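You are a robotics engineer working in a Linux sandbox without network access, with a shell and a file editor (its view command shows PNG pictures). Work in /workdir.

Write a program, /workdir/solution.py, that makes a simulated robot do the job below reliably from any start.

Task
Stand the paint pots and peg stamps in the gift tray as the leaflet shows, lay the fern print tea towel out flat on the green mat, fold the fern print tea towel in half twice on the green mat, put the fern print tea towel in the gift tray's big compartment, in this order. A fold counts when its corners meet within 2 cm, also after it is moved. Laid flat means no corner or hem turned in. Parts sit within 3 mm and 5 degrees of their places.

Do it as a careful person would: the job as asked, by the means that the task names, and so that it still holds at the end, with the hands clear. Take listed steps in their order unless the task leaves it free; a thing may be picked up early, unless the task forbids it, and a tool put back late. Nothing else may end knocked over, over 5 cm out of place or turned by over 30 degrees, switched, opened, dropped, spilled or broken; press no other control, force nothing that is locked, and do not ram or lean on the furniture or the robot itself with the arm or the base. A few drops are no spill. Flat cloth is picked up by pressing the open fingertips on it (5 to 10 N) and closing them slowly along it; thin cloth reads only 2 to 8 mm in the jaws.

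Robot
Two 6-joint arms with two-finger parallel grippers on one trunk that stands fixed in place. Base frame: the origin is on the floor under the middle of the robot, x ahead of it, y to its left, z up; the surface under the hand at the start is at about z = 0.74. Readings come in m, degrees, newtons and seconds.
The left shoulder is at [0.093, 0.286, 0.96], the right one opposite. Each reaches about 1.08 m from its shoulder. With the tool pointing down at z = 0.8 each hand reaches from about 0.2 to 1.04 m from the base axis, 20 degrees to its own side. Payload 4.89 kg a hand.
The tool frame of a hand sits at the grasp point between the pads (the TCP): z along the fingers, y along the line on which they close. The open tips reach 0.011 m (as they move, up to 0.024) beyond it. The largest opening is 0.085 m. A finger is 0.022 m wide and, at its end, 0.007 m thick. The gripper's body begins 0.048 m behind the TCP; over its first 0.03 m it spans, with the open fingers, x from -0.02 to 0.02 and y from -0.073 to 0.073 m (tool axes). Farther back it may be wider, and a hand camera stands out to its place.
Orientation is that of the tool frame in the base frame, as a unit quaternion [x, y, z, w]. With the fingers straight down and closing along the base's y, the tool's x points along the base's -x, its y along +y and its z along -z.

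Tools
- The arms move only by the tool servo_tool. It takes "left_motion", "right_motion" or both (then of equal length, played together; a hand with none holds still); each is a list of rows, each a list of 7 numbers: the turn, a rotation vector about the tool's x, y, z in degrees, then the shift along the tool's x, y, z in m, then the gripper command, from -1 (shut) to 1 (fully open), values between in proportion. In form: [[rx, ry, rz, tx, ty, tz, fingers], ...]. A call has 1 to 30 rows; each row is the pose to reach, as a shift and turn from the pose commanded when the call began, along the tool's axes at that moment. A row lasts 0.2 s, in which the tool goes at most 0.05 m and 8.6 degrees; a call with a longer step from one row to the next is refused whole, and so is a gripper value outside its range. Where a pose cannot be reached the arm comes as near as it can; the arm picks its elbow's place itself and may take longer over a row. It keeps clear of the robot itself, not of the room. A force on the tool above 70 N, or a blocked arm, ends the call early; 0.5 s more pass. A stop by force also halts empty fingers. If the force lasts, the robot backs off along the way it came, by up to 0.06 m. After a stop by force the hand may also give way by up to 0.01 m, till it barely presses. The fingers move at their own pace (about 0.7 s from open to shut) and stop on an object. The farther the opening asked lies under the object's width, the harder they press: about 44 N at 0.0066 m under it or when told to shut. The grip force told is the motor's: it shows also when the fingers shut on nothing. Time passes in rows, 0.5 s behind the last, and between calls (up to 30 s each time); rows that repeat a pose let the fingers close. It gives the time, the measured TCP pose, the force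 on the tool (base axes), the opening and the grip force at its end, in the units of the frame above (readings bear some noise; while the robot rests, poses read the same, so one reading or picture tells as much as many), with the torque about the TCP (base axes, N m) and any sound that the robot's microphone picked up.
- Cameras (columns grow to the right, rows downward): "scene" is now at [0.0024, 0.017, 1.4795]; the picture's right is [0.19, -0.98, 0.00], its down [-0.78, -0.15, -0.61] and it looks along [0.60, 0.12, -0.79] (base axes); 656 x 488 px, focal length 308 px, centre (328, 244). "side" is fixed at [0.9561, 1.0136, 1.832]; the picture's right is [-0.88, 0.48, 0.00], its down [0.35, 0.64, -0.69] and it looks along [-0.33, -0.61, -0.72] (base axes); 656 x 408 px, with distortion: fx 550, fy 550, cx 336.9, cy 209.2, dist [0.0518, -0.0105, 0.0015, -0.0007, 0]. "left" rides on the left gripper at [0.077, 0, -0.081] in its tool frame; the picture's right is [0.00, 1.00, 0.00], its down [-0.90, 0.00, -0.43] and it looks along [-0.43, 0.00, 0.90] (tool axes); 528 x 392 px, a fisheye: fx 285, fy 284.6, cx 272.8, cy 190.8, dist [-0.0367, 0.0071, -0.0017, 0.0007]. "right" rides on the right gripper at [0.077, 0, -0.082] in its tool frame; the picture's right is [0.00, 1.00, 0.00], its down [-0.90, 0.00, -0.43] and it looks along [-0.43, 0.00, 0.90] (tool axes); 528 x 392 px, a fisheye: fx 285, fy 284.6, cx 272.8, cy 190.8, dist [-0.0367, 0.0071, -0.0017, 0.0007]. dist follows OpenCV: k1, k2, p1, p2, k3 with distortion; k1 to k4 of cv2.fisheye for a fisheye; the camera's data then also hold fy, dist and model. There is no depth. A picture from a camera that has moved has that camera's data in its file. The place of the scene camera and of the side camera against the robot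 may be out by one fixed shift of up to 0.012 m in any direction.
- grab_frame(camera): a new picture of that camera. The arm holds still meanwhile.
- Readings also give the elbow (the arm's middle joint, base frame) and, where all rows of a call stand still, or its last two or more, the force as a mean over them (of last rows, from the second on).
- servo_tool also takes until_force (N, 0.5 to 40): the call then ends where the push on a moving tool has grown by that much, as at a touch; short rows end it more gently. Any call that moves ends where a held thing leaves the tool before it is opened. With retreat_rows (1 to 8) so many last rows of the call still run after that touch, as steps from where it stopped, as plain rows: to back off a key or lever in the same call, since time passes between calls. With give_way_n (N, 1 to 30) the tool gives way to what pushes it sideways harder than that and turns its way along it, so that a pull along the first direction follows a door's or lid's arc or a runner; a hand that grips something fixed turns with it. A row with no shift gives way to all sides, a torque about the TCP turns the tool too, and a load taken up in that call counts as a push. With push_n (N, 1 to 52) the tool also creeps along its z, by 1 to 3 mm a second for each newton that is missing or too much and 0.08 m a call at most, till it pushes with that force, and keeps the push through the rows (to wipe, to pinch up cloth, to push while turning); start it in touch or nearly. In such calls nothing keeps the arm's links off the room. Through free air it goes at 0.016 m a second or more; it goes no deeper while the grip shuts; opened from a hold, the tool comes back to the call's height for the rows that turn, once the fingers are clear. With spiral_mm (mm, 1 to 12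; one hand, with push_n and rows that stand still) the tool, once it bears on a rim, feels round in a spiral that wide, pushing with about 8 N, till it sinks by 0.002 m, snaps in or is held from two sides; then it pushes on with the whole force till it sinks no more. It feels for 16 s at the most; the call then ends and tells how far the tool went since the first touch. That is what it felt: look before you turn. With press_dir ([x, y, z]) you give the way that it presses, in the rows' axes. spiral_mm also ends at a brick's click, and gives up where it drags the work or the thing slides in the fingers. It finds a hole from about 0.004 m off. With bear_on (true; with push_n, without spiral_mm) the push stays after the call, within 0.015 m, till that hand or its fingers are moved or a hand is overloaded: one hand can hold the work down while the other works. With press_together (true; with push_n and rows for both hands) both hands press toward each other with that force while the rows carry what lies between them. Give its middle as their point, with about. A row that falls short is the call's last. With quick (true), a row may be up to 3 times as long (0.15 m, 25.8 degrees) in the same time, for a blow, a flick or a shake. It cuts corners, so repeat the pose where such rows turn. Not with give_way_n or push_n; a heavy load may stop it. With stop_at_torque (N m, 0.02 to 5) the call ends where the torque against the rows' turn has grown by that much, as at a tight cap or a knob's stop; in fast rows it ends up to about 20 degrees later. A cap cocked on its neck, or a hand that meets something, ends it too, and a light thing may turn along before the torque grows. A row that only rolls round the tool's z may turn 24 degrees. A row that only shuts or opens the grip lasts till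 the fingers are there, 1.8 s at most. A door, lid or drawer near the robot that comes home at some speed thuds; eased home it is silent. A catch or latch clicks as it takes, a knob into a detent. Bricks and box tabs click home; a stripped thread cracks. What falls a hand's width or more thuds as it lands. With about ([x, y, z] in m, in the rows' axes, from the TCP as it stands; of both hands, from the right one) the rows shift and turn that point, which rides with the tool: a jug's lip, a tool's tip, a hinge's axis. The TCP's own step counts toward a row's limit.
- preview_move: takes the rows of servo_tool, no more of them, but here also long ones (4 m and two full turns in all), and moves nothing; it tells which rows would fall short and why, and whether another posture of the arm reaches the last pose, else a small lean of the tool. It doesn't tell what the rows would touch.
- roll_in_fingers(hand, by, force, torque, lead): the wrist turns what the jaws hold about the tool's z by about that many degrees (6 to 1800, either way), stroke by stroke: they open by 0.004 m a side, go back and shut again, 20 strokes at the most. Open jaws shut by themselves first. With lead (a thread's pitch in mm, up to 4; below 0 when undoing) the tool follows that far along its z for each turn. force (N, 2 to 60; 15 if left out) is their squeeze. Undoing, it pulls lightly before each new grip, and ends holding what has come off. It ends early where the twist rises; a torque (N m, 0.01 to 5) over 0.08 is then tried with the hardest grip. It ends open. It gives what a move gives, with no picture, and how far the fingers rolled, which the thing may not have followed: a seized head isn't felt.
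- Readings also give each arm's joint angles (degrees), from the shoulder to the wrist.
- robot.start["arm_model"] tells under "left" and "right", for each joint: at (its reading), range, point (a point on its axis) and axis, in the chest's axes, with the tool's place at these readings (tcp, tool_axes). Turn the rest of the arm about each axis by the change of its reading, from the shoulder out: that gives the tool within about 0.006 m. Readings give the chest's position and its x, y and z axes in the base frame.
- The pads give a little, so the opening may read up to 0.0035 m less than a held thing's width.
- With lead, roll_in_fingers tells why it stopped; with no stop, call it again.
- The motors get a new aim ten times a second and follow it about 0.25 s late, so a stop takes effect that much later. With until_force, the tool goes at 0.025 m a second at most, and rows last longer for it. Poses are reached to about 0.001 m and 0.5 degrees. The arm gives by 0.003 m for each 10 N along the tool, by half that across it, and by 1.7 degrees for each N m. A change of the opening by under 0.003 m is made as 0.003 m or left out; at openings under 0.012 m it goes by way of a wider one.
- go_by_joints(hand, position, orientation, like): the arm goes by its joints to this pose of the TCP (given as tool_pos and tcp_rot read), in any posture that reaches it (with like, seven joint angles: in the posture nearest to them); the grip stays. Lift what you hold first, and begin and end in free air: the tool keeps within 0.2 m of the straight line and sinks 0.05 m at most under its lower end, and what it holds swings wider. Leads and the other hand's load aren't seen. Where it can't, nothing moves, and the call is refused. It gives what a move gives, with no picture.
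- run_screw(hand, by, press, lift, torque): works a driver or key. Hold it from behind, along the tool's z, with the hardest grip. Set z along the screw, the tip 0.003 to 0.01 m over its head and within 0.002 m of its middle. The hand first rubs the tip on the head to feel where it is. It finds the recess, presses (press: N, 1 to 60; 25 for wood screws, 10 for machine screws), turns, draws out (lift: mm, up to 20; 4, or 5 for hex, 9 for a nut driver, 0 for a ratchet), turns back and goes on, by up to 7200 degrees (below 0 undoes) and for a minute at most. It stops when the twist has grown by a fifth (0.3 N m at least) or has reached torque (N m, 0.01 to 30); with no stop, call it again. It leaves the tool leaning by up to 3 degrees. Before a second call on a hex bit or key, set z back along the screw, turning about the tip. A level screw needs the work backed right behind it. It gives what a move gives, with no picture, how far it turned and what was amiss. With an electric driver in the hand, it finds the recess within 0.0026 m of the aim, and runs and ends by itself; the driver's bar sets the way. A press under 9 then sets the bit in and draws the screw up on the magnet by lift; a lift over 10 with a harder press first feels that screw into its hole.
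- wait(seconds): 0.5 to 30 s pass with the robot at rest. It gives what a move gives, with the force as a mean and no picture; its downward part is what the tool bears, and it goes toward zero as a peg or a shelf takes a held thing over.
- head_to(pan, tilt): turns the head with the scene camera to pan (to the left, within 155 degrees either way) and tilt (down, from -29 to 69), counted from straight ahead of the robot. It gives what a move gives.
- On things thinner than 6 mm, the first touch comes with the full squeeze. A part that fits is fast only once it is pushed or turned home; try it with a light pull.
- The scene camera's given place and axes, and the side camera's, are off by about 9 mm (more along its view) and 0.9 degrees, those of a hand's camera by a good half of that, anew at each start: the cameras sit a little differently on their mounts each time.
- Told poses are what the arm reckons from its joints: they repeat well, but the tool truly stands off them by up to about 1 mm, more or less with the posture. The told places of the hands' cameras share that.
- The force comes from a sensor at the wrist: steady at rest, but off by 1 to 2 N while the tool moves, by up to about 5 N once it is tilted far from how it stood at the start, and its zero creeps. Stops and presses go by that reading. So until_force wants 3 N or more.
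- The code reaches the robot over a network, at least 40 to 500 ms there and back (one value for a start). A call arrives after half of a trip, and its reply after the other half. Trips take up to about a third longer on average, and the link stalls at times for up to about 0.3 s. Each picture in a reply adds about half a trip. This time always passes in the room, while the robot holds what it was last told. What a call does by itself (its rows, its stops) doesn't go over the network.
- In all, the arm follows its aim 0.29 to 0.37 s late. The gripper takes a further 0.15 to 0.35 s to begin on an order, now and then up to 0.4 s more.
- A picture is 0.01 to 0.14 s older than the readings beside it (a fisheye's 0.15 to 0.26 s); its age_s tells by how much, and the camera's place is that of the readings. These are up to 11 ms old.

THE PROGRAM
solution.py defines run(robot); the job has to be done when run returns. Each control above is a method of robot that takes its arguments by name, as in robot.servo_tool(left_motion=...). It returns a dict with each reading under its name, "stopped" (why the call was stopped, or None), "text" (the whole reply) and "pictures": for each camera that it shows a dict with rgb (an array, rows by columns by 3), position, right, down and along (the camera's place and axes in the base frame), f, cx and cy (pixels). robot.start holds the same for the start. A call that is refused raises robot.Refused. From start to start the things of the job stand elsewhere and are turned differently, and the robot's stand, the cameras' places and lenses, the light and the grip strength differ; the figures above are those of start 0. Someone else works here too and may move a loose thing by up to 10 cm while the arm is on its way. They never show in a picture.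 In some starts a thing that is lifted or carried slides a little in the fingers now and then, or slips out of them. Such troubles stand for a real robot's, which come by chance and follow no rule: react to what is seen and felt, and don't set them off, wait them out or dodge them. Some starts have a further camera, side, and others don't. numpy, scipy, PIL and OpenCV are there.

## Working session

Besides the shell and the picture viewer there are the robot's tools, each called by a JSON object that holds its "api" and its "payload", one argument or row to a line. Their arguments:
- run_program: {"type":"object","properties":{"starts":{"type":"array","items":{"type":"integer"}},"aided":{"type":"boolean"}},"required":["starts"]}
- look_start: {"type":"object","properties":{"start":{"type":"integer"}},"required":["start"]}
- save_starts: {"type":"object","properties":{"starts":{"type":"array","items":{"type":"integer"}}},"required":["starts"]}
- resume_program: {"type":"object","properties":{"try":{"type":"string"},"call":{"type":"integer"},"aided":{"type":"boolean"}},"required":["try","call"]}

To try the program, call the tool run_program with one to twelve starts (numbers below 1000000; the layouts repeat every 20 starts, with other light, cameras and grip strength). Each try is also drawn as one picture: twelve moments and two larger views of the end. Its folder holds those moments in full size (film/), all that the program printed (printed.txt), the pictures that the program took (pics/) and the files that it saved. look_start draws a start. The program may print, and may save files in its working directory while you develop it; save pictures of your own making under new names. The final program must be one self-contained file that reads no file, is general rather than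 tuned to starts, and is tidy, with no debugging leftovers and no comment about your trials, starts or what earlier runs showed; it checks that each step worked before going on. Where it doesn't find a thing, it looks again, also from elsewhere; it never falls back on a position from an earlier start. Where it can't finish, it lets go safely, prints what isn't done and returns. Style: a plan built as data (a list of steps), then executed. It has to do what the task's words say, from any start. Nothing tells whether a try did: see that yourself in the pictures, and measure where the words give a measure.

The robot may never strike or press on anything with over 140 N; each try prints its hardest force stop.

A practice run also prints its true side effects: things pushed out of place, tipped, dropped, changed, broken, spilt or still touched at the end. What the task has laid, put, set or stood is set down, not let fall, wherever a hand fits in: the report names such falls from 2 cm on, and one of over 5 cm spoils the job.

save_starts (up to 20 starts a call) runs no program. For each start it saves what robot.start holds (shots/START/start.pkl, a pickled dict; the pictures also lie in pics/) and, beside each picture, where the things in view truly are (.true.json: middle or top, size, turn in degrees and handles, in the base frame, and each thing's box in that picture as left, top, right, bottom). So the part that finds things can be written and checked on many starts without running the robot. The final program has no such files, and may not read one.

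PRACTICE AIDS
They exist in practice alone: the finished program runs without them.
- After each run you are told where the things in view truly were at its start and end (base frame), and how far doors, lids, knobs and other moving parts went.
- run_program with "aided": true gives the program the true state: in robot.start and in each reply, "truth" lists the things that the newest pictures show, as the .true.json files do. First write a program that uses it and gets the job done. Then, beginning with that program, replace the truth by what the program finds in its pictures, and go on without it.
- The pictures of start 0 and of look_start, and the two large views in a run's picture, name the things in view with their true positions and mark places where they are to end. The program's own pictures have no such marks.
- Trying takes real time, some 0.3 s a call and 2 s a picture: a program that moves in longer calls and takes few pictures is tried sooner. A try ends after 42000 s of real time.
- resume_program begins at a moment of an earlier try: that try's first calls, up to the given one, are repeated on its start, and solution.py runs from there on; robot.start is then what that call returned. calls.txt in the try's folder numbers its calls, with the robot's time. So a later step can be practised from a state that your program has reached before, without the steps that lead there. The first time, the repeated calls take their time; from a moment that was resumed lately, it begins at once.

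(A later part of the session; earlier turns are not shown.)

{"api": "run_program", "payload": {
  "starts": [1,8,11,13,17,19],
  "aided": true
}}

```text
start 1: the program ran to its end; ended at 49 s after 43 calls; force stops 0; side effects: none; picture: runs/012_start1/film.png
truly, at the start (base frame, m): gift tray middle [0.741, 0.354, 0.754], turned -82.0 degrees; teal fabric paint pot middle [0.872, -0.479, 0.771], turned -79.0 degrees; yellow fabric paint pot middle [0.606, -0.507, 0.758], turned 84.0 degrees; pink fabric paint pot middle [0.614, -0.401, 0.758], turned -90.0 degrees; blue fabric paint pot middle [0.802, -0.499, 0.771], turned 179.0 degrees; green peg stamp middle [0.753, -0.48, 0.771], turned 90.0 degrees; red peg stamp middle [0.877, -0.412, 0.771], turned -120.0 degrees; black peg stamp middle [0.776, -0.392, 0.771], turned -137.0 degrees; fern print tea towel middle [0.816, -0.126, 0.76], its own corners [[0.923, -0.08, 0.748], [0.858, -0.169, 0.741], [0.746, -0.212, 0.741], [0.753, 0.009, 0.741]], 24% lying open; green mat top [0.775, -0.08, 0.74], turned -90.0 degrees; gift tray's big compartment top [0.682, 0.346, 0.745], turned -82.0 degrees; small parts board middle [0.785, -0.44, 0.744], turned -90.0 degrees
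truly, at the end (base frame, m): gift tray middle [0.741, 0.354, 0.754], turned -82.0 degrees; teal fabric paint pot middle [0.872, -0.479, 0.771], turned -79.0 degrees; yellow fabric paint pot middle [0.606, -0.507, 0.758], turned 84.0 degrees; pink fabric paint pot middle [0.614, -0.401, 0.758], turned -90.0 degrees; blue fabric paint pot middle [0.802, -0.499, 0.771], turned 179.0 degrees; green peg stamp middle [0.753, -0.48, 0.771], turned 90.0 degrees; red peg stamp middle [0.877, -0.412, 0.771], turned -120.0 degrees; black peg stamp middle [0.776, -0.392, 0.771], turned -137.0 degrees; fern print tea towel middle [0.816, -0.126, 0.76], its own corners [[0.923, -0.08, 0.748], [0.858, -0.169, 0.741], [0.746, -0.212, 0.741], [0.753, 0.009, 0.741]], 24% lying open; green mat top [0.775, -0.08, 0.74], turned -90.0 degrees; gift tray's big compartment top [0.682, 0.346, 0.745], turned -82.0 degrees; small parts board middle [0.785, -0.44, 0.744], turned -90.0 degrees
.1  -0.06  0.08] room 65 [-5.2, 24.7, 0.0, 96.5, 118.5, 80.3, 74.7] None
left err mm [-0.1 -0.1  0.2] deg [ 0.    0.34 -0.11] room 67 [13.0, 25.7, 0.0, 79.1, 104.5, 89.9, 13.1] None
right err mm [-0.1 -0.3  0.2] deg [0.   0.11 0.23] room 75 [-1.3, 19.1, 0.0, 88.6, 107.6, 90.0, -1.1] None
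left err mm [ 0.  -0.1  0.3] deg [-0.22 -0.09  0.05] room 66 [16.3, 33.3, 0.0, 82.3, 111.4, 99.0, -63.5] None
right err mm [ 0.   0.  -0.1] deg [0.07 0.1  0.03] room 65 [2.5, 26.7, 0.0, 93.6, 118.1, 99.9, -77.3] None
left err mm [ 0.2  0.  -0.1] deg [-0.12 -0.02  0.1 ] room 73 [11.2, 32.9, 0.0, 88.0, 111.1, 88.2, 10.9] None
right err mm [ 0.  -0.9  0.1] deg [-0.11 -0.13 -0.01] room 68 [-3.2, 27.7, 0.0, 96.6, 114.4, 90.5, -3.2] None
left err mm [-0.4  0.4  0. ] deg [0.21 0.06 0.14] room 49 [-5.4, 35.8, 0.0, 60.9, 81.6, 91.2, -5.3] None
right err mm [-0.  -0.   0.4] deg [ 0.01  0.17 -0.11] room 45 [-12.6, 38.0, 0.0, 57.2, 80.4, 93.3, -12.3] None
right err mm [-0.1 -0.2 -0.2] deg [ 0.34  0.23 -0.11] room 71 [-8.6, 37.0, 0.0, 83.2, 120.0, 90.3, -8.6] None
left err mm [ 0.2 -0.3 -0.1] deg [0.23 0.11 0.11] room 58 [-6.3, 39.4, 0.0, 69.4, 108.6, 89.8, -6.4] None
right err mm [ 0.1 -0.1 -0.2] deg [ 0.23 -0.23 -0.11] room 65 [-16.6, 40.5, 0.0, 77.1, 117.9, 90.1, -16.7] None
left err mm [ 0.1  0.2 -0.2] deg [-0.06  0.1  -0.26] room 60 [-6.3, 41.4, 0.0, 72.2, 113.5, 89.9, 53.8] None
right err mm [0.3 0.4 0.3] deg [ 0.23 -0.23 -0.11] room 75 [-16.2, 34.4, 0.0, 87.8, 122.5, 90.1, -16.3] None
left err mm [ 0.3  0.3 -0.3] deg [ 0.04 -0.16 -0.1 ] room 61 [-6.3, 42.5, 0.0, 73.5, 116.1, 89.8, -66.3] None
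right err mm [-0.4  0.3  0.5] deg [-0.23  0.   -0.11] room 51 [-12.3, 18.4, 0.0, 113.3, 131.7, 89.8, -12.4] None
right err mm [-0.3 -0.3  0. ] deg [-0.34  0.   -0.11] room 47 [-9.1, 50.1, 0.0, 59.3, 109.4, 89.7, -9.2] None
right err mm [ 0.1 -0.5  0.2] deg [0.23 0.   0.34] room 48 [-13.8, 49.7, 0.0, 60.0, 109.8, 90.2, -13.4] None
right err mm [-0.4  0.5 -0.1] deg [ 0.11  0.11 -0.11] room 51 [-23.4, 18.4, 0.0, 113.4, 131.8, 90.2, -23.5] None
left err mm [-0.7 -0.  -0. ] deg [ 0.03 -0.12 -0.07] room 59 [-6.2, 43.7, 0.0, 71.2, 115.0, 89.8, -66.1] None
left err mm [0.4 0.1 0.2] deg [ 0.02 -0.09 -0.06] room 59 [-6.2, 43.8, 0.0, 71.0, 115.0, 89.8, -66.1] None
left err mm [0.4 0.1 0.1] deg [ 0.02 -0.07 -0.04] room 59 [-6.2, 43.8, 0.0, 71.0, 115.0, 89.8, -66.1] None
left err mm [-0.6  0.1  0.1] deg [ 0.01 -0.05 -0.03] room 59 [-6.2, 43.7, 0.0, 71.3, 115.1, 89.8, -66.1] None
real 43.990851402282715

start 8: the program ran to its end; ended at 45 s after 43 calls; force stops 0; side effects: none; picture: runs/012_start8/film.png
truly, at the start (base frame, m): gift tray middle [0.841, 0.408, 0.754], turned 87.0 degrees; teal fabric paint pot middle [0.815, -0.35, 0.771], turned -90.0 degrees; yellow fabric paint pot middle [0.676, -0.521, 0.758], turned 177.0 degrees; pink fabric paint pot middle [0.611, -0.338, 0.758], turned -92.0 degrees; blue fabric paint pot middle [0.848, -0.469, 0.771], turned 28.0 degrees; green peg stamp middle [0.789, -0.444, 0.771], turned 111.0 degrees; red peg stamp middle [0.88, -0.35, 0.771], turned 130.0 degrees; black peg stamp middle [0.748, -0.339, 0.771], turned 160.0 degrees; fern print tea towel middle [0.756, -0.104, 0.759], its own corners [[0.861, -0.022, 0.758], [0.814, -0.134, 0.741], [0.706, -0.188, 0.741], [0.668, 0.026, 0.741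]], 31% lying open; green mat top [0.775, -0.03, 0.74], turned -90.0 degrees; gift tray's big compartment top [0.901, 0.405, 0.745], turned 87.0 degrees; small parts board middle [0.785, -0.39, 0.744], turned -90.0 degrees
truly, at the end (base frame, m): gift tray middle [0.841, 0.408, 0.754], turned 87.0 degrees; teal fabric paint pot middle [0.815, -0.35, 0.771], turned -90.0 degrees; yellow fabric paint pot middle [0.676, -0.521, 0.758], turned 177.0 degrees; pink fabric paint pot middle [0.611, -0.338, 0.758], turned -92.0 degrees; blue fabric paint pot middle [0.848, -0.469, 0.771], turned 28.0 degrees; green peg stamp middle [0.789, -0.444, 0.771], turned 111.0 degrees; red peg stamp middle [0.88, -0.35, 0.771], turned 130.0 degrees; black peg stamp middle [0.748, -0.339, 0.771], turned 160.0 degrees; fern print tea towel middle [0.756, -0.104, 0.759], its own corners [[0.861, -0.022, 0.758], [0.814, -0.134, 0.741], [0.706, -0.188, 0.741], [0.668, 0.026, 0.741]], 31% lying open; green mat top [0.775, -0.03, 0.74], turned -90.0 degrees; gift tray's big compartment top [0.901, 0.405, 0.745], turned 87.0 degrees; small parts board middle [0.785, -0.39, 0.744], turned -90.0 degrees
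[-0.09  0.09  0.22] room 65 [-0.5, 25.7, 0.0, 95.2, 119.1, 80.1, 79.5] None
left err mm [-0.2  0.2  0. ] deg [ 0.23  0.   -0.11] room 71 [8.6, 23.0, 0.0, 83.2, 106.2, 89.8, 8.7] None
right err mm [0.2 0.3 0.2] deg [ 0.11 -0.23 -0.11] room 75 [3.4, 20.5, 0.0, 86.7, 107.4, 90.1, 3.3] None
left err mm [-0.2  0.4 -0.1] deg [ 0.01  0.18 -0.02] room 66 [12.2, 30.9, 0.0, 86.5, 113.4, 99.4, -67.4] None
right err mm [0.2 0.4 0. ] deg [-0.02  0.02  0.02] room 65 [7.0, 28.3, 0.0, 90.8, 116.1, 99.6, -72.7] None
left err mm [0.2 0.3 0.5] deg [-0.25 -0.13  0.21] room 73 [6.9, 30.8, 0.0, 91.5, 112.4, 89.1, 6.6] None
right err mm [ 0.1  0.3 -0.4] deg [-0.02 -0.02  0.23] room 69 [1.5, 28.9, 0.0, 94.6, 113.6, 89.7, 1.7] None
left err mm [ 0.   0.1 -0.2] deg [-0.13  0.06  0.1 ] room 15 [-8.3, 55.0, 0.0, 26.8, 67.0, 92.2, -8.1] None
right err mm [-0.   0.1 -0.2] deg [-0.13  0.17  0.1 ] room 43 [-8.7, 39.6, 0.0, 54.5, 79.1, 92.1, -8.3] None
right err mm [ 0.3  0.  -0.1] deg [0.11 0.34 0.11] room 75 [-4.5, 34.3, 0.0, 87.9, 121.9, 90.1, -4.4] None
left err mm [ 0.6 -0.3  0.1] deg [-0.11  0.    0.  ] room 73 [-11.2, 26.4, 0.0, 90.7, 117.2, 90.1, -11.2] None
right err mm [0.  0.5 0. ] deg [ 0.   -0.11  0.11] room 55 [-13.5, 46.2, 0.0, 66.7, 113.0, 90.0, -13.4] None
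left err mm [-0.3 -0.2 -0.5] deg [-0.26 -0.02  0.16] room 71 [-11.2, 29.1, 0.0, 93.3, 122.2, 90.1, 48.7] None
right err mm [ 0.7  0.2 -0.1] deg [ 0.   -0.11  0.11] room 69 [-12.6, 38.5, 0.0, 80.6, 119.2, 90.0, -12.5] None
left err mm [ 0.1  0.  -0.1] deg [0.  0.  0.1] room 70 [-11.3, 30.5, 0.0, 94.3, 124.8, 90.0, -71.3] None
right err mm [ 0.  -0.3  0. ] deg [ 0.   -0.11  0.11] room 51 [-5.6, 18.8, 0.0, 112.9, 131.8, 90.0, -5.5] None
right err mm [-0.2  0.6  0. ] deg [ 0.   -0.11  0.11] room 46 [-4.5, 51.0, 0.0, 57.7, 108.8, 90.0, -4.5] None
right err mm [-0.2 -0.4  0.4] deg [-0.11  0.   -0.34] room 62 [-5.0, 42.0, 0.0, 74.2, 116.2, 90.0, -5.4] None
right err mm [ 0.9 -0.7 -0.2] deg [-0.11  0.11 -0.34] room 63 [-22.1, 26.5, 0.0, 101.0, 127.4, 89.9, -22.6] None
left err mm [-0.2  0.2  0.3] deg [-0.    0.   -0.02] room 72 [-11.1, 31.6, 0.0, 92.4, 124.0, 90.0, -71.1] None
left err mm [-0.3  0.3  0.2] deg [-0.    0.   -0.02] room 72 [-11.1, 31.6, 0.0, 92.5, 124.0, 90.0, -71.1] None
left err mm [-0.3  0.3  0.2] deg [-0.    0.   -0.01] room 72 [-11.1, 31.6, 0.0, 92.5, 124.0, 90.0, -71.1] None
left err mm [ 0.7 -0.3 -0.6] deg [ 0.1  -0.06 -0.01] room 72 [-11.0, 31.8, 0.0, 92.3, 124.1, 90.0, -71.0] None
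real 41.506232023239136

start 11: the program ran to its end; ended at 49 s after 43 calls; force stops 0; side effects: none; picture: runs/012_start11/film.png
truly, at the start (base frame, m): gift tray middle [0.735, 0.531, 0.754], turned -90.0 degrees; teal fabric paint pot middle [0.824, -0.255, 0.771], turned -98.0 degrees; yellow fabric paint pot middle [0.672, -0.213, 0.771], turned -126.0 degrees; pink fabric paint pot middle [0.56, -0.255, 0.758], turned -85.0 degrees; blue fabric paint pot middle [0.707, -0.297, 0.771], turned 85.0 degrees; green peg stamp middle [0.761, -0.305, 0.771], turned 65.0 degrees; red peg stamp middle [0.829, -0.349, 0.771], turned -16.0 degrees; black peg stamp middle [0.735, -0.358, 0.771], turned -67.0 degrees; fern print tea towel middle [0.766, 0.024, 0.76], its own corners [[0.873, 0.07, 0.748], [0.808, -0.019, 0.741], [0.696, -0.062, 0.741], [0.703, 0.159, 0.741]], 24% lying open; green mat top [0.725, 0.07, 0.74], turned -90.0 degrees; gift tray's big compartment top [0.675, 0.531, 0.745], turned -90.0 degrees; small parts board middle [0.735, -0.29, 0.744], turned -90.0 degrees
truly, at the end (base frame, m): gift tray middle [0.735, 0.531, 0.754], turned -90.0 degrees; teal fabric paint pot middle [0.824, -0.255, 0.771], turned -98.0 degrees; yellow fabric paint pot middle [0.672, -0.213, 0.771], turned -126.0 degrees; pink fabric paint pot middle [0.56, -0.255, 0.758], turned -85.0 degrees; blue fabric paint pot middle [0.707, -0.297, 0.771], turned 85.0 degrees; green peg stamp middle [0.761, -0.305, 0.771], turned 65.0 degrees; red peg stamp middle [0.829, -0.349, 0.771], turned -16.0 degrees; black peg stamp middle [0.735, -0.358, 0.771], turned -67.0 degrees; fern print tea towel middle [0.766, 0.024, 0.76], its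 own corners [[0.873, 0.07, 0.748], [0.808, -0.019, 0.741], [0.696, -0.062, 0.741], [0.703, 0.159, 0.741]], 24% lying open; green mat top [0.725, 0.07, 0.74], turned -90.0 degrees; gift tray's big compartment top [0.675, 0.531, 0.745], turned -90.0 degrees; small parts board middle [0.735, -0.29, 0.744], turned -90.0 degrees
[ 0.03  0.01 -0.09] room 65 [9.2, 23.8, 0.0, 98.7, 122.3, 80.0, 89.2] None
left err mm [-0.4 -0.5  0.3] deg [-0.11  0.    0.  ] room 67 [-0.3, 12.9, 0.0, 96.8, 109.7, 90.1, -0.3] None
right err mm [-0.4  0.1  0.5] deg [-0.11 -0.11  0.  ] room 75 [13.2, 18.9, 0.0, 88.9, 107.9, 90.0, 13.2] None
left err mm [-0.1  0.1 -0.3] deg [-0.07  0.1  -0.03] room 62 [3.8, 21.2, 0.0, 101.8, 120.6, 99.8, -76.0] None
right err mm [-0.3  0.2  0.2] deg [ 0.21 -0.08  0.04] room 66 [16.7, 27.3, 0.0, 92.0, 115.0, 99.0, -63.0] None
left err mm [-0.2  0.1  0.5] deg [-0.35 -0.02  0.08] room 59 [-2.3, 22.3, 0.0, 104.9, 117.2, 90.7, -2.3] None
right err mm [ 0.5 -0.4 -0.5] deg [-0.36 -0.02  0.2 ] room 66 [11.0, 27.1, 0.0, 97.6, 115.0, 87.8, 11.0] None
left err mm [-0.2  0.4 -0.4] deg [-0.1   0.06 -0.13] room 49 [-18.9, 35.6, 0.0, 61.4, 82.8, 94.9, -18.3] None
right err mm [-0.1  0.1  0.3] deg [ 0.33 -0.05  0.16] room 50 [-0.3, 35.0, 0.0, 62.1, 82.0, 90.3, -0.1] None
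right err mm [0.5 0.2 0.3] deg [-0.34  0.23  0.11] room 73 [-6.3, 32.5, 0.0, 90.9, 123.2, 89.7, -6.2] None
left err mm [-0.1  0.  -0.5] deg [ 0.    0.34 -0.11] room 57 [-18.7, 39.6, 0.0, 69.1, 108.4, 90.1, -18.6] None
right err mm [ 0.   0.3 -0.1] deg [0.34 0.   0.11] room 69 [-0.8, 30.2, 0.0, 94.8, 125.1, 90.3, -0.7] None
left err mm [-0.5  0.3 -0.5] deg [0.1  0.06 0.1 ] room 60 [-18.8, 41.4, 0.0, 72.2, 113.7, 90.0, 41.1] None
right err mm [ 0.2  0.4 -0.3] deg [0.34 0.   0.11] room 73 [-1.5, 36.3, 0.0, 84.5, 120.8, 90.3, -1.4] None
left err mm [-0.2  0.4 -0.3] deg [-0.06 -0.1  -0.1 ] room 61 [-18.8, 42.6, 0.0, 73.3, 116.0, 89.9, -78.7] None
right err mm [-0.5 -0.2  0.2] deg [-0.34 -0.23  0.11] room 46 [3.5, 15.3, 0.0, 117.9, 133.4, 89.8, 3.5] None
right err mm [ 0.4  0.8 -0.9] deg [-0.34 -0.11  0.11] room 59 [-4.8, 43.9, 0.0, 71.0, 115.0, 89.7, -4.8] None
right err mm [-0.8  0.1 -0.7] deg [-0.11  0.34 -0.46] room 57 [2.3, 45.2, 0.0, 68.4, 113.3, 89.9, 1.9] None
right err mm [-0.7  0.   0. ] deg [-0.23  0.    0.  ] room 67 [6.8, 28.8, 0.0, 97.2, 126.0, 89.8, 6.8] None
left err mm [-0.4  0.1  0.2] deg [-0.04 -0.07 -0.23] room 59 [-18.5, 43.9, 0.0, 71.0, 114.9, 89.9, -78.4] None
left err mm [0.4 0.3 0.2] deg [-0.03 -0.06 -0.17] room 59 [-18.5, 44.0, 0.0, 70.7, 114.8, 89.9, -78.4] None
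left err mm [-0.3 -0.9 -0.7] deg [-0.02 -0.04 -0.13] room 59 [-18.5, 43.9, 0.0, 71.0, 115.0, 89.9, -78.3] None
left err mm [0.5 0.5 0.3] deg [-0.02 -0.03 -0.1 ] room 59 [-18.5, 44.0, 0.0, 70.7, 114.8, 89.9, -78.4] None
real 43.67401838302612

start 13: the program ran to its end; ended at 42 s after 43 calls; force stops 0; side effects: none; picture: runs/012_start13/film.png
truly, at the start (base frame, m): gift tray middle [0.581, 0.391, 0.754], turned -178.0 degrees; teal fabric paint pot middle [0.615, -0.35, 0.771], turned -90.0 degrees; yellow fabric paint pot middle [0.467, -0.427, 0.771], turned -171.0 degrees; pink fabric paint pot middle [0.409, -0.327, 0.758], turned 93.0 degrees; blue fabric paint pot middle [0.634, -0.424, 0.771], turned -102.0 degrees; green peg stamp middle [0.553, -0.43, 0.771], turned 90.0 degrees; red peg stamp middle [0.68, -0.35, 0.771], turned 130.0 degrees; black peg stamp middle [0.553, -0.35, 0.771], turned 170.0 degrees; fern print tea towel middle [0.616, -0.076, 0.76], its own corners [[0.723, -0.03, 0.748], [0.658, -0.119, 0.741], [0.546, -0.162, 0.741], [0.553, 0.059, 0.741]], 24% lying open; green mat top [0.575, -0.03, 0.74], turned -90.0 degrees; gift tray's big compartment top [0.579, 0.451, 0.745], turned -178.0 degrees; small parts board middle [0.585, -0.39, 0.744], turned -90.0 degrees; gift set leaflet middle [0.9, -0.067, 0.873], turned -95.0 degrees
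truly, at the end (base frame, m): gift tray middle [0.581, 0.391, 0.754], turned -178.0 degrees; teal fabric paint pot middle [0.615, -0.35, 0.771], turned -90.0 degrees; yellow fabric paint pot middle [0.467, -0.427, 0.771], turned -171.0 degrees; pink fabric paint pot middle [0.409, -0.327, 0.758], turned 93.0 degrees; blue fabric paint pot middle [0.634, -0.424, 0.771], turned -102.0 degrees; green peg stamp middle [0.553, -0.43, 0.771], turned 90.0 degrees; red peg stamp middle [0.68, -0.35, 0.771], turned 130.0 degrees; black peg stamp middle [0.553, -0.35, 0.771], turned 170.0 degrees; fern print tea towel middle [0.616, -0.076, 0.76], its own corners [[0.723, -0.03, 0.748], [0.658, -0.119, 0.741], [0.546, -0.162, 0.741], [0.553, 0.059, 0.741]], 24% lying open; green mat top [0.575, -0.03, 0.74], turned -90.0 degrees; gift tray's big compartment top [0.579, 0.451, 0.745], turned -178.0 degrees; small parts board middle [0.585, -0.39, 0.744], turned -90.0 degrees
m 37 [-0.7, 1.7, 0.0, 126.7, 126.8, 80.1, 79.0] None
left err mm [-0.7  0.6 -0.2] deg [ 0.11 -0.11 -0.11] room 51 [12.5, -1.5, 0.0, 112.9, 111.5, 89.9, 12.6] None
right err mm [-0.5 -0.1 -0.1] deg [-0.23 -0.11  0.  ] room 48 [4.8, -5.2, 0.0, 116.3, 111.2, 89.9, 4.8] None
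left err mm [-0.3 -0.1 -0.1] deg [ 0.04 -0.14 -0.02] room 47 [17.2, 9.3, 0.0, 117.2, 121.9, 98.8, -62.4] None
right err mm [ 0.1 -0.4 -0.6] deg [-0.27 -0.04 -0.  ] room 42 [10.0, 5.8, 0.0, 121.7, 123.7, 99.2, -69.7] None
left err mm [-0.3  0.3  0.4] deg [-0.24  0.1   0.09] room 41 [9.9, 9.3, 0.0, 123.0, 122.2, 88.5, 9.6] None
right err mm [ 0.3  0.1 -0.3] deg [0.09 0.21 0.24] room 37 [2.2, 6.5, 0.0, 126.4, 122.6, 89.7, 2.3] None
left err mm [-0.1 -0.1  0.2] deg [ 0.11 -0.3   0.01] room 70 [-10.5, 13.0, 0.0, 94.0, 92.5, 92.5, -10.1] None
right err mm [-0.3  0.1  0.6] deg [ 0.21 -0.18  0.14] room 67 [-9.6, 10.1, 0.0, 97.5, 93.1, 92.6, -9.2] None
right err mm [ 0.2 -0.3  0.4] deg [-0.11  0.    0.11] room 42 [-7.8, 12.0, 0.0, 122.2, 134.1, 89.9, -7.7] None
left err mm [-0.5 -0.1  0.4] deg [ 0.    0.11 -0.11] room 49 [-0.6, 9.0, 0.0, 114.6, 123.5, 90.0, -0.5] None
right err mm [ 0.1  0.3 -0.2] deg [-0.11  0.    0.11] room 54 [-14.2, 20.8, 0.0, 109.9, 130.6, 89.9, -14.1] None
left err mm [0.2 0.4 0. ] deg [ 0.1   0.06 -0.  ] room 47 [-0.6, 12.6, 0.0, 117.6, 130.3, 90.0, 59.3] None
right err mm [ 0.7 -0.4  0.1] deg [-0.11  0.    0.11] room 41 [-17.4, 11.5, 0.0, 122.9, 134.4, 89.9, -17.3] None
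left err mm [-0.  -0.1  0.1] deg [-0.06 -0.1   0.  ] room 45 [-0.6, 14.7, 0.0, 118.7, 133.3, 89.9, -60.6] None
right err mm [ 0.  -0.8 -0.3] deg [-0.11  0.    0.11] room 22 [-7.3, -6.7, 0.0, 142.3, 135.7, 89.9, -7.2] None
right err mm [-0.3  1.1  0. ] deg [-0.11  0.11  0.11] room 63 [-6.0, 26.3, 0.0, 101.2, 127.4, 89.9, -5.9] None
right err mm [-0.3  0.5  0.1] deg [ 0.46 -0.11 -0.34] room 52 [-6.6, 19.1, 0.0, 112.4, 131.6, 90.3, -7.0] None
right err mm [ 0.2 -0.7 -0.3] deg [ 0.11  0.   -0.46] room 28 [-20.8, 0.4, 0.0, 135.9, 136.3, 90.1, -21.2] None
left err mm [ 0.2 -0.2  0.1] deg [-0.04 -0.07 -0.1 ] room 47 [-0.6, 15.8, 0.0, 117.1, 132.9, 89.9, -60.5] None
left err mm [ 0.1 -0.2  0.1] deg [-0.03 -0.06 -0.07] room 47 [-0.6, 15.8, 0.0, 117.1, 132.9, 89.9, -60.5] None
left err mm [-0.1  1.1 -0.1] deg [-0.02 -0.04 -0.06] room 47 [-0.7, 15.8, 0.0, 117.1, 132.9, 89.9, -60.7] None
left err mm [ 0.2 -0.1  0.1] deg [-0.02 -0.03 -0.04] room 47 [-0.6, 15.8, 0.0, 117.1, 132.9, 89.9, -60.5] None
real 39.66615843772888

start 17: the program ran to its end; ended at 46 s after 43 calls; force stops 0; side effects: none; picture: runs/012_start17/film.png
truly, at the start (base frame, m): gift tray middle [0.775, 0.519, 0.754], turned 101.0 degrees; teal fabric paint pot middle [0.765, -0.25, 0.771], turned -90.0 degrees; yellow fabric paint pot middle [0.563, -0.394, 0.758], turned -59.0 degrees; pink fabric paint pot middle [0.617, -0.161, 0.758], turned -4.0 degrees; blue fabric paint pot middle [0.799, -0.335, 0.771], turned -15.0 degrees; green peg stamp middle [0.736, -0.312, 0.771], turned -105.0 degrees; red peg stamp middle [0.7, -0.365, 0.771], turned 138.0 degrees; black peg stamp middle [0.703, -0.25, 0.771], turned 170.0 degrees; fern print tea towel middle [0.703, 0.005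, 0.756], its own corners [[0.804, 0.092, 0.741], [0.76, -0.022, 0.741], [0.616, -0.08, 0.741], [0.645, 0.094, 0.753]], 31% lying open; green mat top [0.725, 0.07, 0.74], turned -90.0 degrees; gift tray's big compartment top [0.834, 0.531, 0.745], turned 101.0 degrees; small parts board middle [0.735, -0.29, 0.744], turned -90.0 degrees
truly, at the end (base frame, m): gift tray middle [0.775, 0.519, 0.754], turned 101.0 degrees; teal fabric paint pot middle [0.765, -0.25, 0.771], turned -90.0 degrees; yellow fabric paint pot middle [0.563, -0.394, 0.758], turned -59.0 degrees; pink fabric paint pot middle [0.617, -0.161, 0.758], turned -4.0 degrees; blue fabric paint pot middle [0.799, -0.335, 0.771], turned -15.0 degrees; green peg stamp middle [0.736, -0.312, 0.771], turned -105.0 degrees; red peg stamp middle [0.7, -0.365, 0.771], turned 138.0 degrees; black peg stamp middle [0.703, -0.25, 0.771], turned 170.0 degrees; fern print tea towel middle [0.703, 0.005, 0.756], its own corners [[0.804, 0.092, 0.741], [0.76, -0.022, 0.741], [0.616, -0.08, 0.741], [0.645, 0.094, 0.753]], 31% lying open; green mat top [0.725, 0.07, 0.74], turned -90.0 degrees; gift tray's big compartment top [0.834, 0.531, 0.745], turned 101.0 degrees; small parts board middle [0.735, -0.29, 0.744], turned -90.0 degrees
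.02 0.07] room 65 [9.1, 23.7, 0.0, 98.9, 122.4, 80.0, 89.2] None
left err mm [-0.2  0.2 -0.2] deg [ 0.   -0.23  0.  ] room 67 [-0.4, 12.8, 0.0, 97.0, 110.0, 90.0, -0.4] None
right err mm [-0.2 -0.4  0. ] deg [-0.23  0.11 -0.23] room 75 [13.1, 19.0, 0.0, 88.8, 107.7, 89.8, 12.9] None
left err mm [ 0.  -0.2 -0.1] deg [ 0.27  0.12 -0.16] room 62 [3.7, 21.3, 0.0, 101.7, 120.3, 99.7, -75.8] None
right err mm [-0.1  0.3 -0.2] deg [0.06 0.09 0.1 ] room 66 [16.7, 27.4, 0.0, 91.8, 114.8, 99.0, -62.8] None
left err mm [ 0.3 -0.5  0.3] deg [-0.12 -0.13  0.1 ] room 59 [-2.3, 22.4, 0.0, 104.9, 117.3, 90.6, -2.4] None
right err mm [ 0.1 -0.   0. ] deg [0.23 0.1  0.02] room 66 [11.2, 27.2, 0.0, 97.4, 114.7, 88.3, 11.0] None
left err mm [-0.4  0.3  0.4] deg [ 0.08 -0.18  0.24] room 39 [-17.2, 41.7, 0.0, 51.0, 78.4, 94.2, -16.9] None
right err mm [-0.5 -0.4 -0.4] deg [ 0.14 -0.07 -0.21] room 57 [-0.7, 30.3, 0.0, 69.6, 85.1, 90.4, -0.9] None
right err mm [0.1 0.1 0.4] deg [0.   0.   0.23] room 70 [3.3, 31.0, 0.0, 93.5, 124.4, 90.0, 3.5] None
left err mm [ 0.5 -0.3 -0.4] deg [-0.11  0.    0.23] room 63 [-20.7, 19.2, 0.0, 101.4, 120.6, 90.1, -20.9] None
right err mm [ 0.2  0.3 -0.3] deg [0.   0.   0.23] room 65 [-3.9, 40.3, 0.0, 77.4, 117.7, 90.0, -3.6] None
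left err mm [ 0.1 -0.4 -0.1] deg [-0.17  0.3  -0.  ] room 60 [-20.8, 22.3, 0.0, 103.8, 125.8, 89.9, 39.3] None
right err mm [-0.1 -0.6  0.2] deg [0.   0.   0.23] room 74 [-2.3, 33.2, 0.0, 89.8, 123.0, 90.0, -2.1] None
left err mm [ 0.7 -0.3 -0.5] deg [ 0.06  0.1  -0.1 ] room 59 [-20.7, 24.1, 0.0, 104.9, 128.8, 90.1, -80.6] None
right err mm [-0.4 -0.1 -0.2] deg [ 0.    0.   -0.23] room 61 [12.6, 25.3, 0.0, 102.9, 128.1, 90.0, 12.3] None
right err mm [ 0.1 -0.6 -0.2] deg [-0.11  0.11 -0.23] room 66 [-7.3, 28.4, 0.0, 97.8, 126.1, 89.9, -7.6] None
right err mm [0.1 0.2 0. ] deg [ 0.    0.11 -0.23] room 70 [3.0, 38.0, 0.0, 81.4, 119.3, 90.0, 2.7] None
right err mm [-0.5  0.4  0.3] deg [-0.11  0.   -0.23] room 43 [-12.7, 12.6, 0.0, 121.4, 134.0, 89.9, -13.0] None
left err mm [-0.1  0.6  0.2] deg [ 0.2   0.12 -0.07] room 61 [-20.4, 25.1, 0.0, 103.2, 128.0, 90.1, -80.3] None
left err mm [ 0.1 -0.3  0.1] deg [-0.01  0.05 -0.06] room 61 [-20.3, 25.1, 0.0, 103.2, 128.1, 90.1, -80.2] None
left err mm [ 0.1 -0.3  0.1] deg [-0.01  0.03 -0.04] room 61 [-20.3, 25.1, 0.0, 103.2, 128.1, 90.1, -80.2] None
left err mm [-0.2  0.6 -0.9] deg [-0.    0.03 -0.03] room 61 [-20.4, 25.1, 0.0, 103.2, 128.2, 90.1, -80.3] None
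real 41.813920736312866

start 19: the program ran to its end; ended at 50 s after 43 calls; force stops 0; side effects: none; picture: runs/012_start19/film.png
truly, at the start (base frame, m): gift tray middle [0.719, 0.379, 0.754], turned 89.0 degrees; teal fabric paint pot middle [0.77, -0.436, 0.771], turned 86.0 degrees; yellow fabric paint pot middle [0.641, -0.414, 0.771], turned -130.0 degrees; pink fabric paint pot middle [0.644, -0.312, 0.771], turned -150.0 degrees; blue fabric paint pot middle [0.83, -0.43, 0.771], turned -90.0 degrees; green peg stamp middle [0.703, -0.43, 0.771], turned 90.0 degrees; red peg stamp middle [0.762, -0.351, 0.771], turned -149.0 degrees; black peg stamp middle [0.703, -0.35, 0.771], turned 170.0 degrees; fern print tea towel middle [0.766, -0.076, 0.76], its own corners [[0.873, -0.03, 0.748], [0.808, -0.119, 0.741], [0.696, -0.162, 0.741], [0.703, 0.059, 0.741]], 24% lying open; green mat top [0.725, -0.03, 0.74], turned -90.0 degrees; gift tray's big compartment top [0.779, 0.378, 0.745], turned 89.0 degrees; small parts board middle [0.735, -0.39, 0.744], turned -90.0 degrees
truly, at the end (base frame, m): gift tray middle [0.719, 0.379, 0.754], turned 89.0 degrees; teal fabric paint pot middle [0.77, -0.436, 0.771], turned 86.0 degrees; yellow fabric paint pot middle [0.641, -0.414, 0.771], turned -130.0 degrees; pink fabric paint pot middle [0.644, -0.312, 0.771], turned -150.0 degrees; blue fabric paint pot middle [0.83, -0.43, 0.771], turned -90.0 degrees; green peg stamp middle [0.703, -0.43, 0.771], turned 90.0 degrees; red peg stamp middle [0.762, -0.351, 0.771], turned -149.0 degrees; black peg stamp middle [0.703, -0.35, 0.771], turned 170.0 degrees; fern print tea towel middle [0.766, -0.076, 0.76], its own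 corners [[0.873, -0.03, 0.748], [0.808, -0.119, 0.741], [0.696, -0.162, 0.741], [0.703, 0.059, 0.741]], 24% lying open; green mat top [0.725, -0.03, 0.74], turned -90.0 degrees; gift tray's big compartment top [0.779, 0.378, 0.745], turned 89.0 degrees; small parts board middle [0.735, -0.39, 0.744], turned -90.0 degrees
0.11 -0.05 -0.01] room 60 [-0.5, 20.1, 0.0, 103.6, 121.7, 80.2, 79.3] None
left err mm [ 0.3 -0.3 -0.2] deg [ 0.   -0.23  0.  ] room 72 [9.5, 16.9, 0.0, 91.8, 108.8, 90.0, 9.5] None
right err mm [-0.2  0.1 -0.1] deg [ 0.   -0.11  0.  ] room 69 [3.6, 14.2, 0.0, 95.2, 109.5, 90.0, 3.6] None
left err mm [-0.1  0.1  0.2] deg [ 0.04 -0.14 -0.02] room 66 [13.2, 25.2, 0.0, 95.3, 116.6, 99.1, -66.5] None
right err mm [0.1 0.1 0.4] deg [-0.11 -0.05  0.01] room 64 [7.6, 22.6, 0.0, 99.4, 118.9, 99.5, -72.2] None
left err mm [ 0.   0.1 -0.1] deg [0.22 0.1  0.13] room 64 [7.3, 25.4, 0.0, 100.3, 115.7, 88.6, 7.1] None
right err mm [0.  0.  0.2] deg [ 0.01 -0.13 -0.11] room 61 [1.6, 23.3, 0.0, 103.5, 116.9, 89.8, 1.5] None
left err mm [0.1 0.2 0.2] deg [0.   0.06 0.  ] room 55 [-7.4, 32.2, 0.0, 66.5, 83.8, 92.0, -7.2] None
right err mm [ 0.  -0.4 -0.3] deg [-0.2  -0.05 -0.26] room 54 [-8.3, 32.5, 0.0, 66.2, 83.9, 92.0, -8.2] None
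right err mm [-0.1  0.2  0. ] deg [ 0.23  0.11 -0.11] room 67 [-5.7, 28.9, 0.0, 96.9, 125.8, 90.2, -5.9] None
left err mm [-0.   0.4  0.7] deg [0.   0.11 0.  ] room 52 [-10.4, 11.6, 0.0, 111.4, 122.9, 90.0, -10.4] None
right err mm [-0.2 -0.2  0.1] deg [ 0.23  0.23 -0.11] room 59 [-10.9, 43.6, 0.0, 71.3, 114.8, 90.2, -11.0] None
left err mm [-0.6  0.2  0. ] deg [ 0.1   0.06 -0.  ] room 50 [-10.4, 14.9, 0.0, 114.4, 129.4, 89.9, 49.6] None
right err mm [ 0.   0.1 -0.4] deg [ 0.23  0.11 -0.11] room 66 [-13.0, 28.5, 0.0, 97.7, 126.2, 90.2, -13.2] None
left err mm [-0.1  0.  -0.1] deg [-0.14  0.21 -0.1 ] room 49 [-10.3, 17.0, 0.0, 115.5, 132.5, 90.2, -70.2] None
right err mm [0.7 0.2 0. ] deg [ 0.11 -0.11  0.23] room 58 [-2.5, 23.0, 0.0, 106.5, 129.6, 90.1, -2.3] None
right err mm [-0.1 -0.4  0. ] deg [0.   0.   0.23] room 74 [-5.4, 35.6, 0.0, 85.7, 121.4, 90.0, -5.2] None
right err mm [-0.2 -0.1  0. ] deg [ 0.   -0.11  0.23] room 73 [-12.4, 36.1, 0.0, 84.8, 121.0, 90.0, -12.1] None
right err mm [ 0.  -0.1 -0.6] deg [ 0.11 -0.23  0.23] room 55 [-12.9, 21.5, 0.0, 108.9, 130.6, 90.0, -12.7] None
left err mm [ 0.  -0.1 -0.1] deg [-0.01  0.1  -0.07] room 50 [-10.1, 18.1, 0.0, 113.8, 131.9, 90.2, -70.0] None
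left err mm [0. 0. 0.] deg [-0.1   0.13 -0.06] room 50 [-10.1, 18.1, 0.0, 113.8, 131.9, 90.2, -70.0] None
left err mm [ 0.  -0.1 -0.1] deg [-0.08  0.1  -0.04] room 50 [-10.1, 18.1, 0.0, 113.8, 131.9, 90.2, -70.0] None
left err mm [ 0.   0.  -0.1] deg [-0.06  0.08 -0.03] room 50 [-10.1, 18.1, 0.0, 113.8, 131.9, 90.2, -70.0] None
real 44.22248911857605
```

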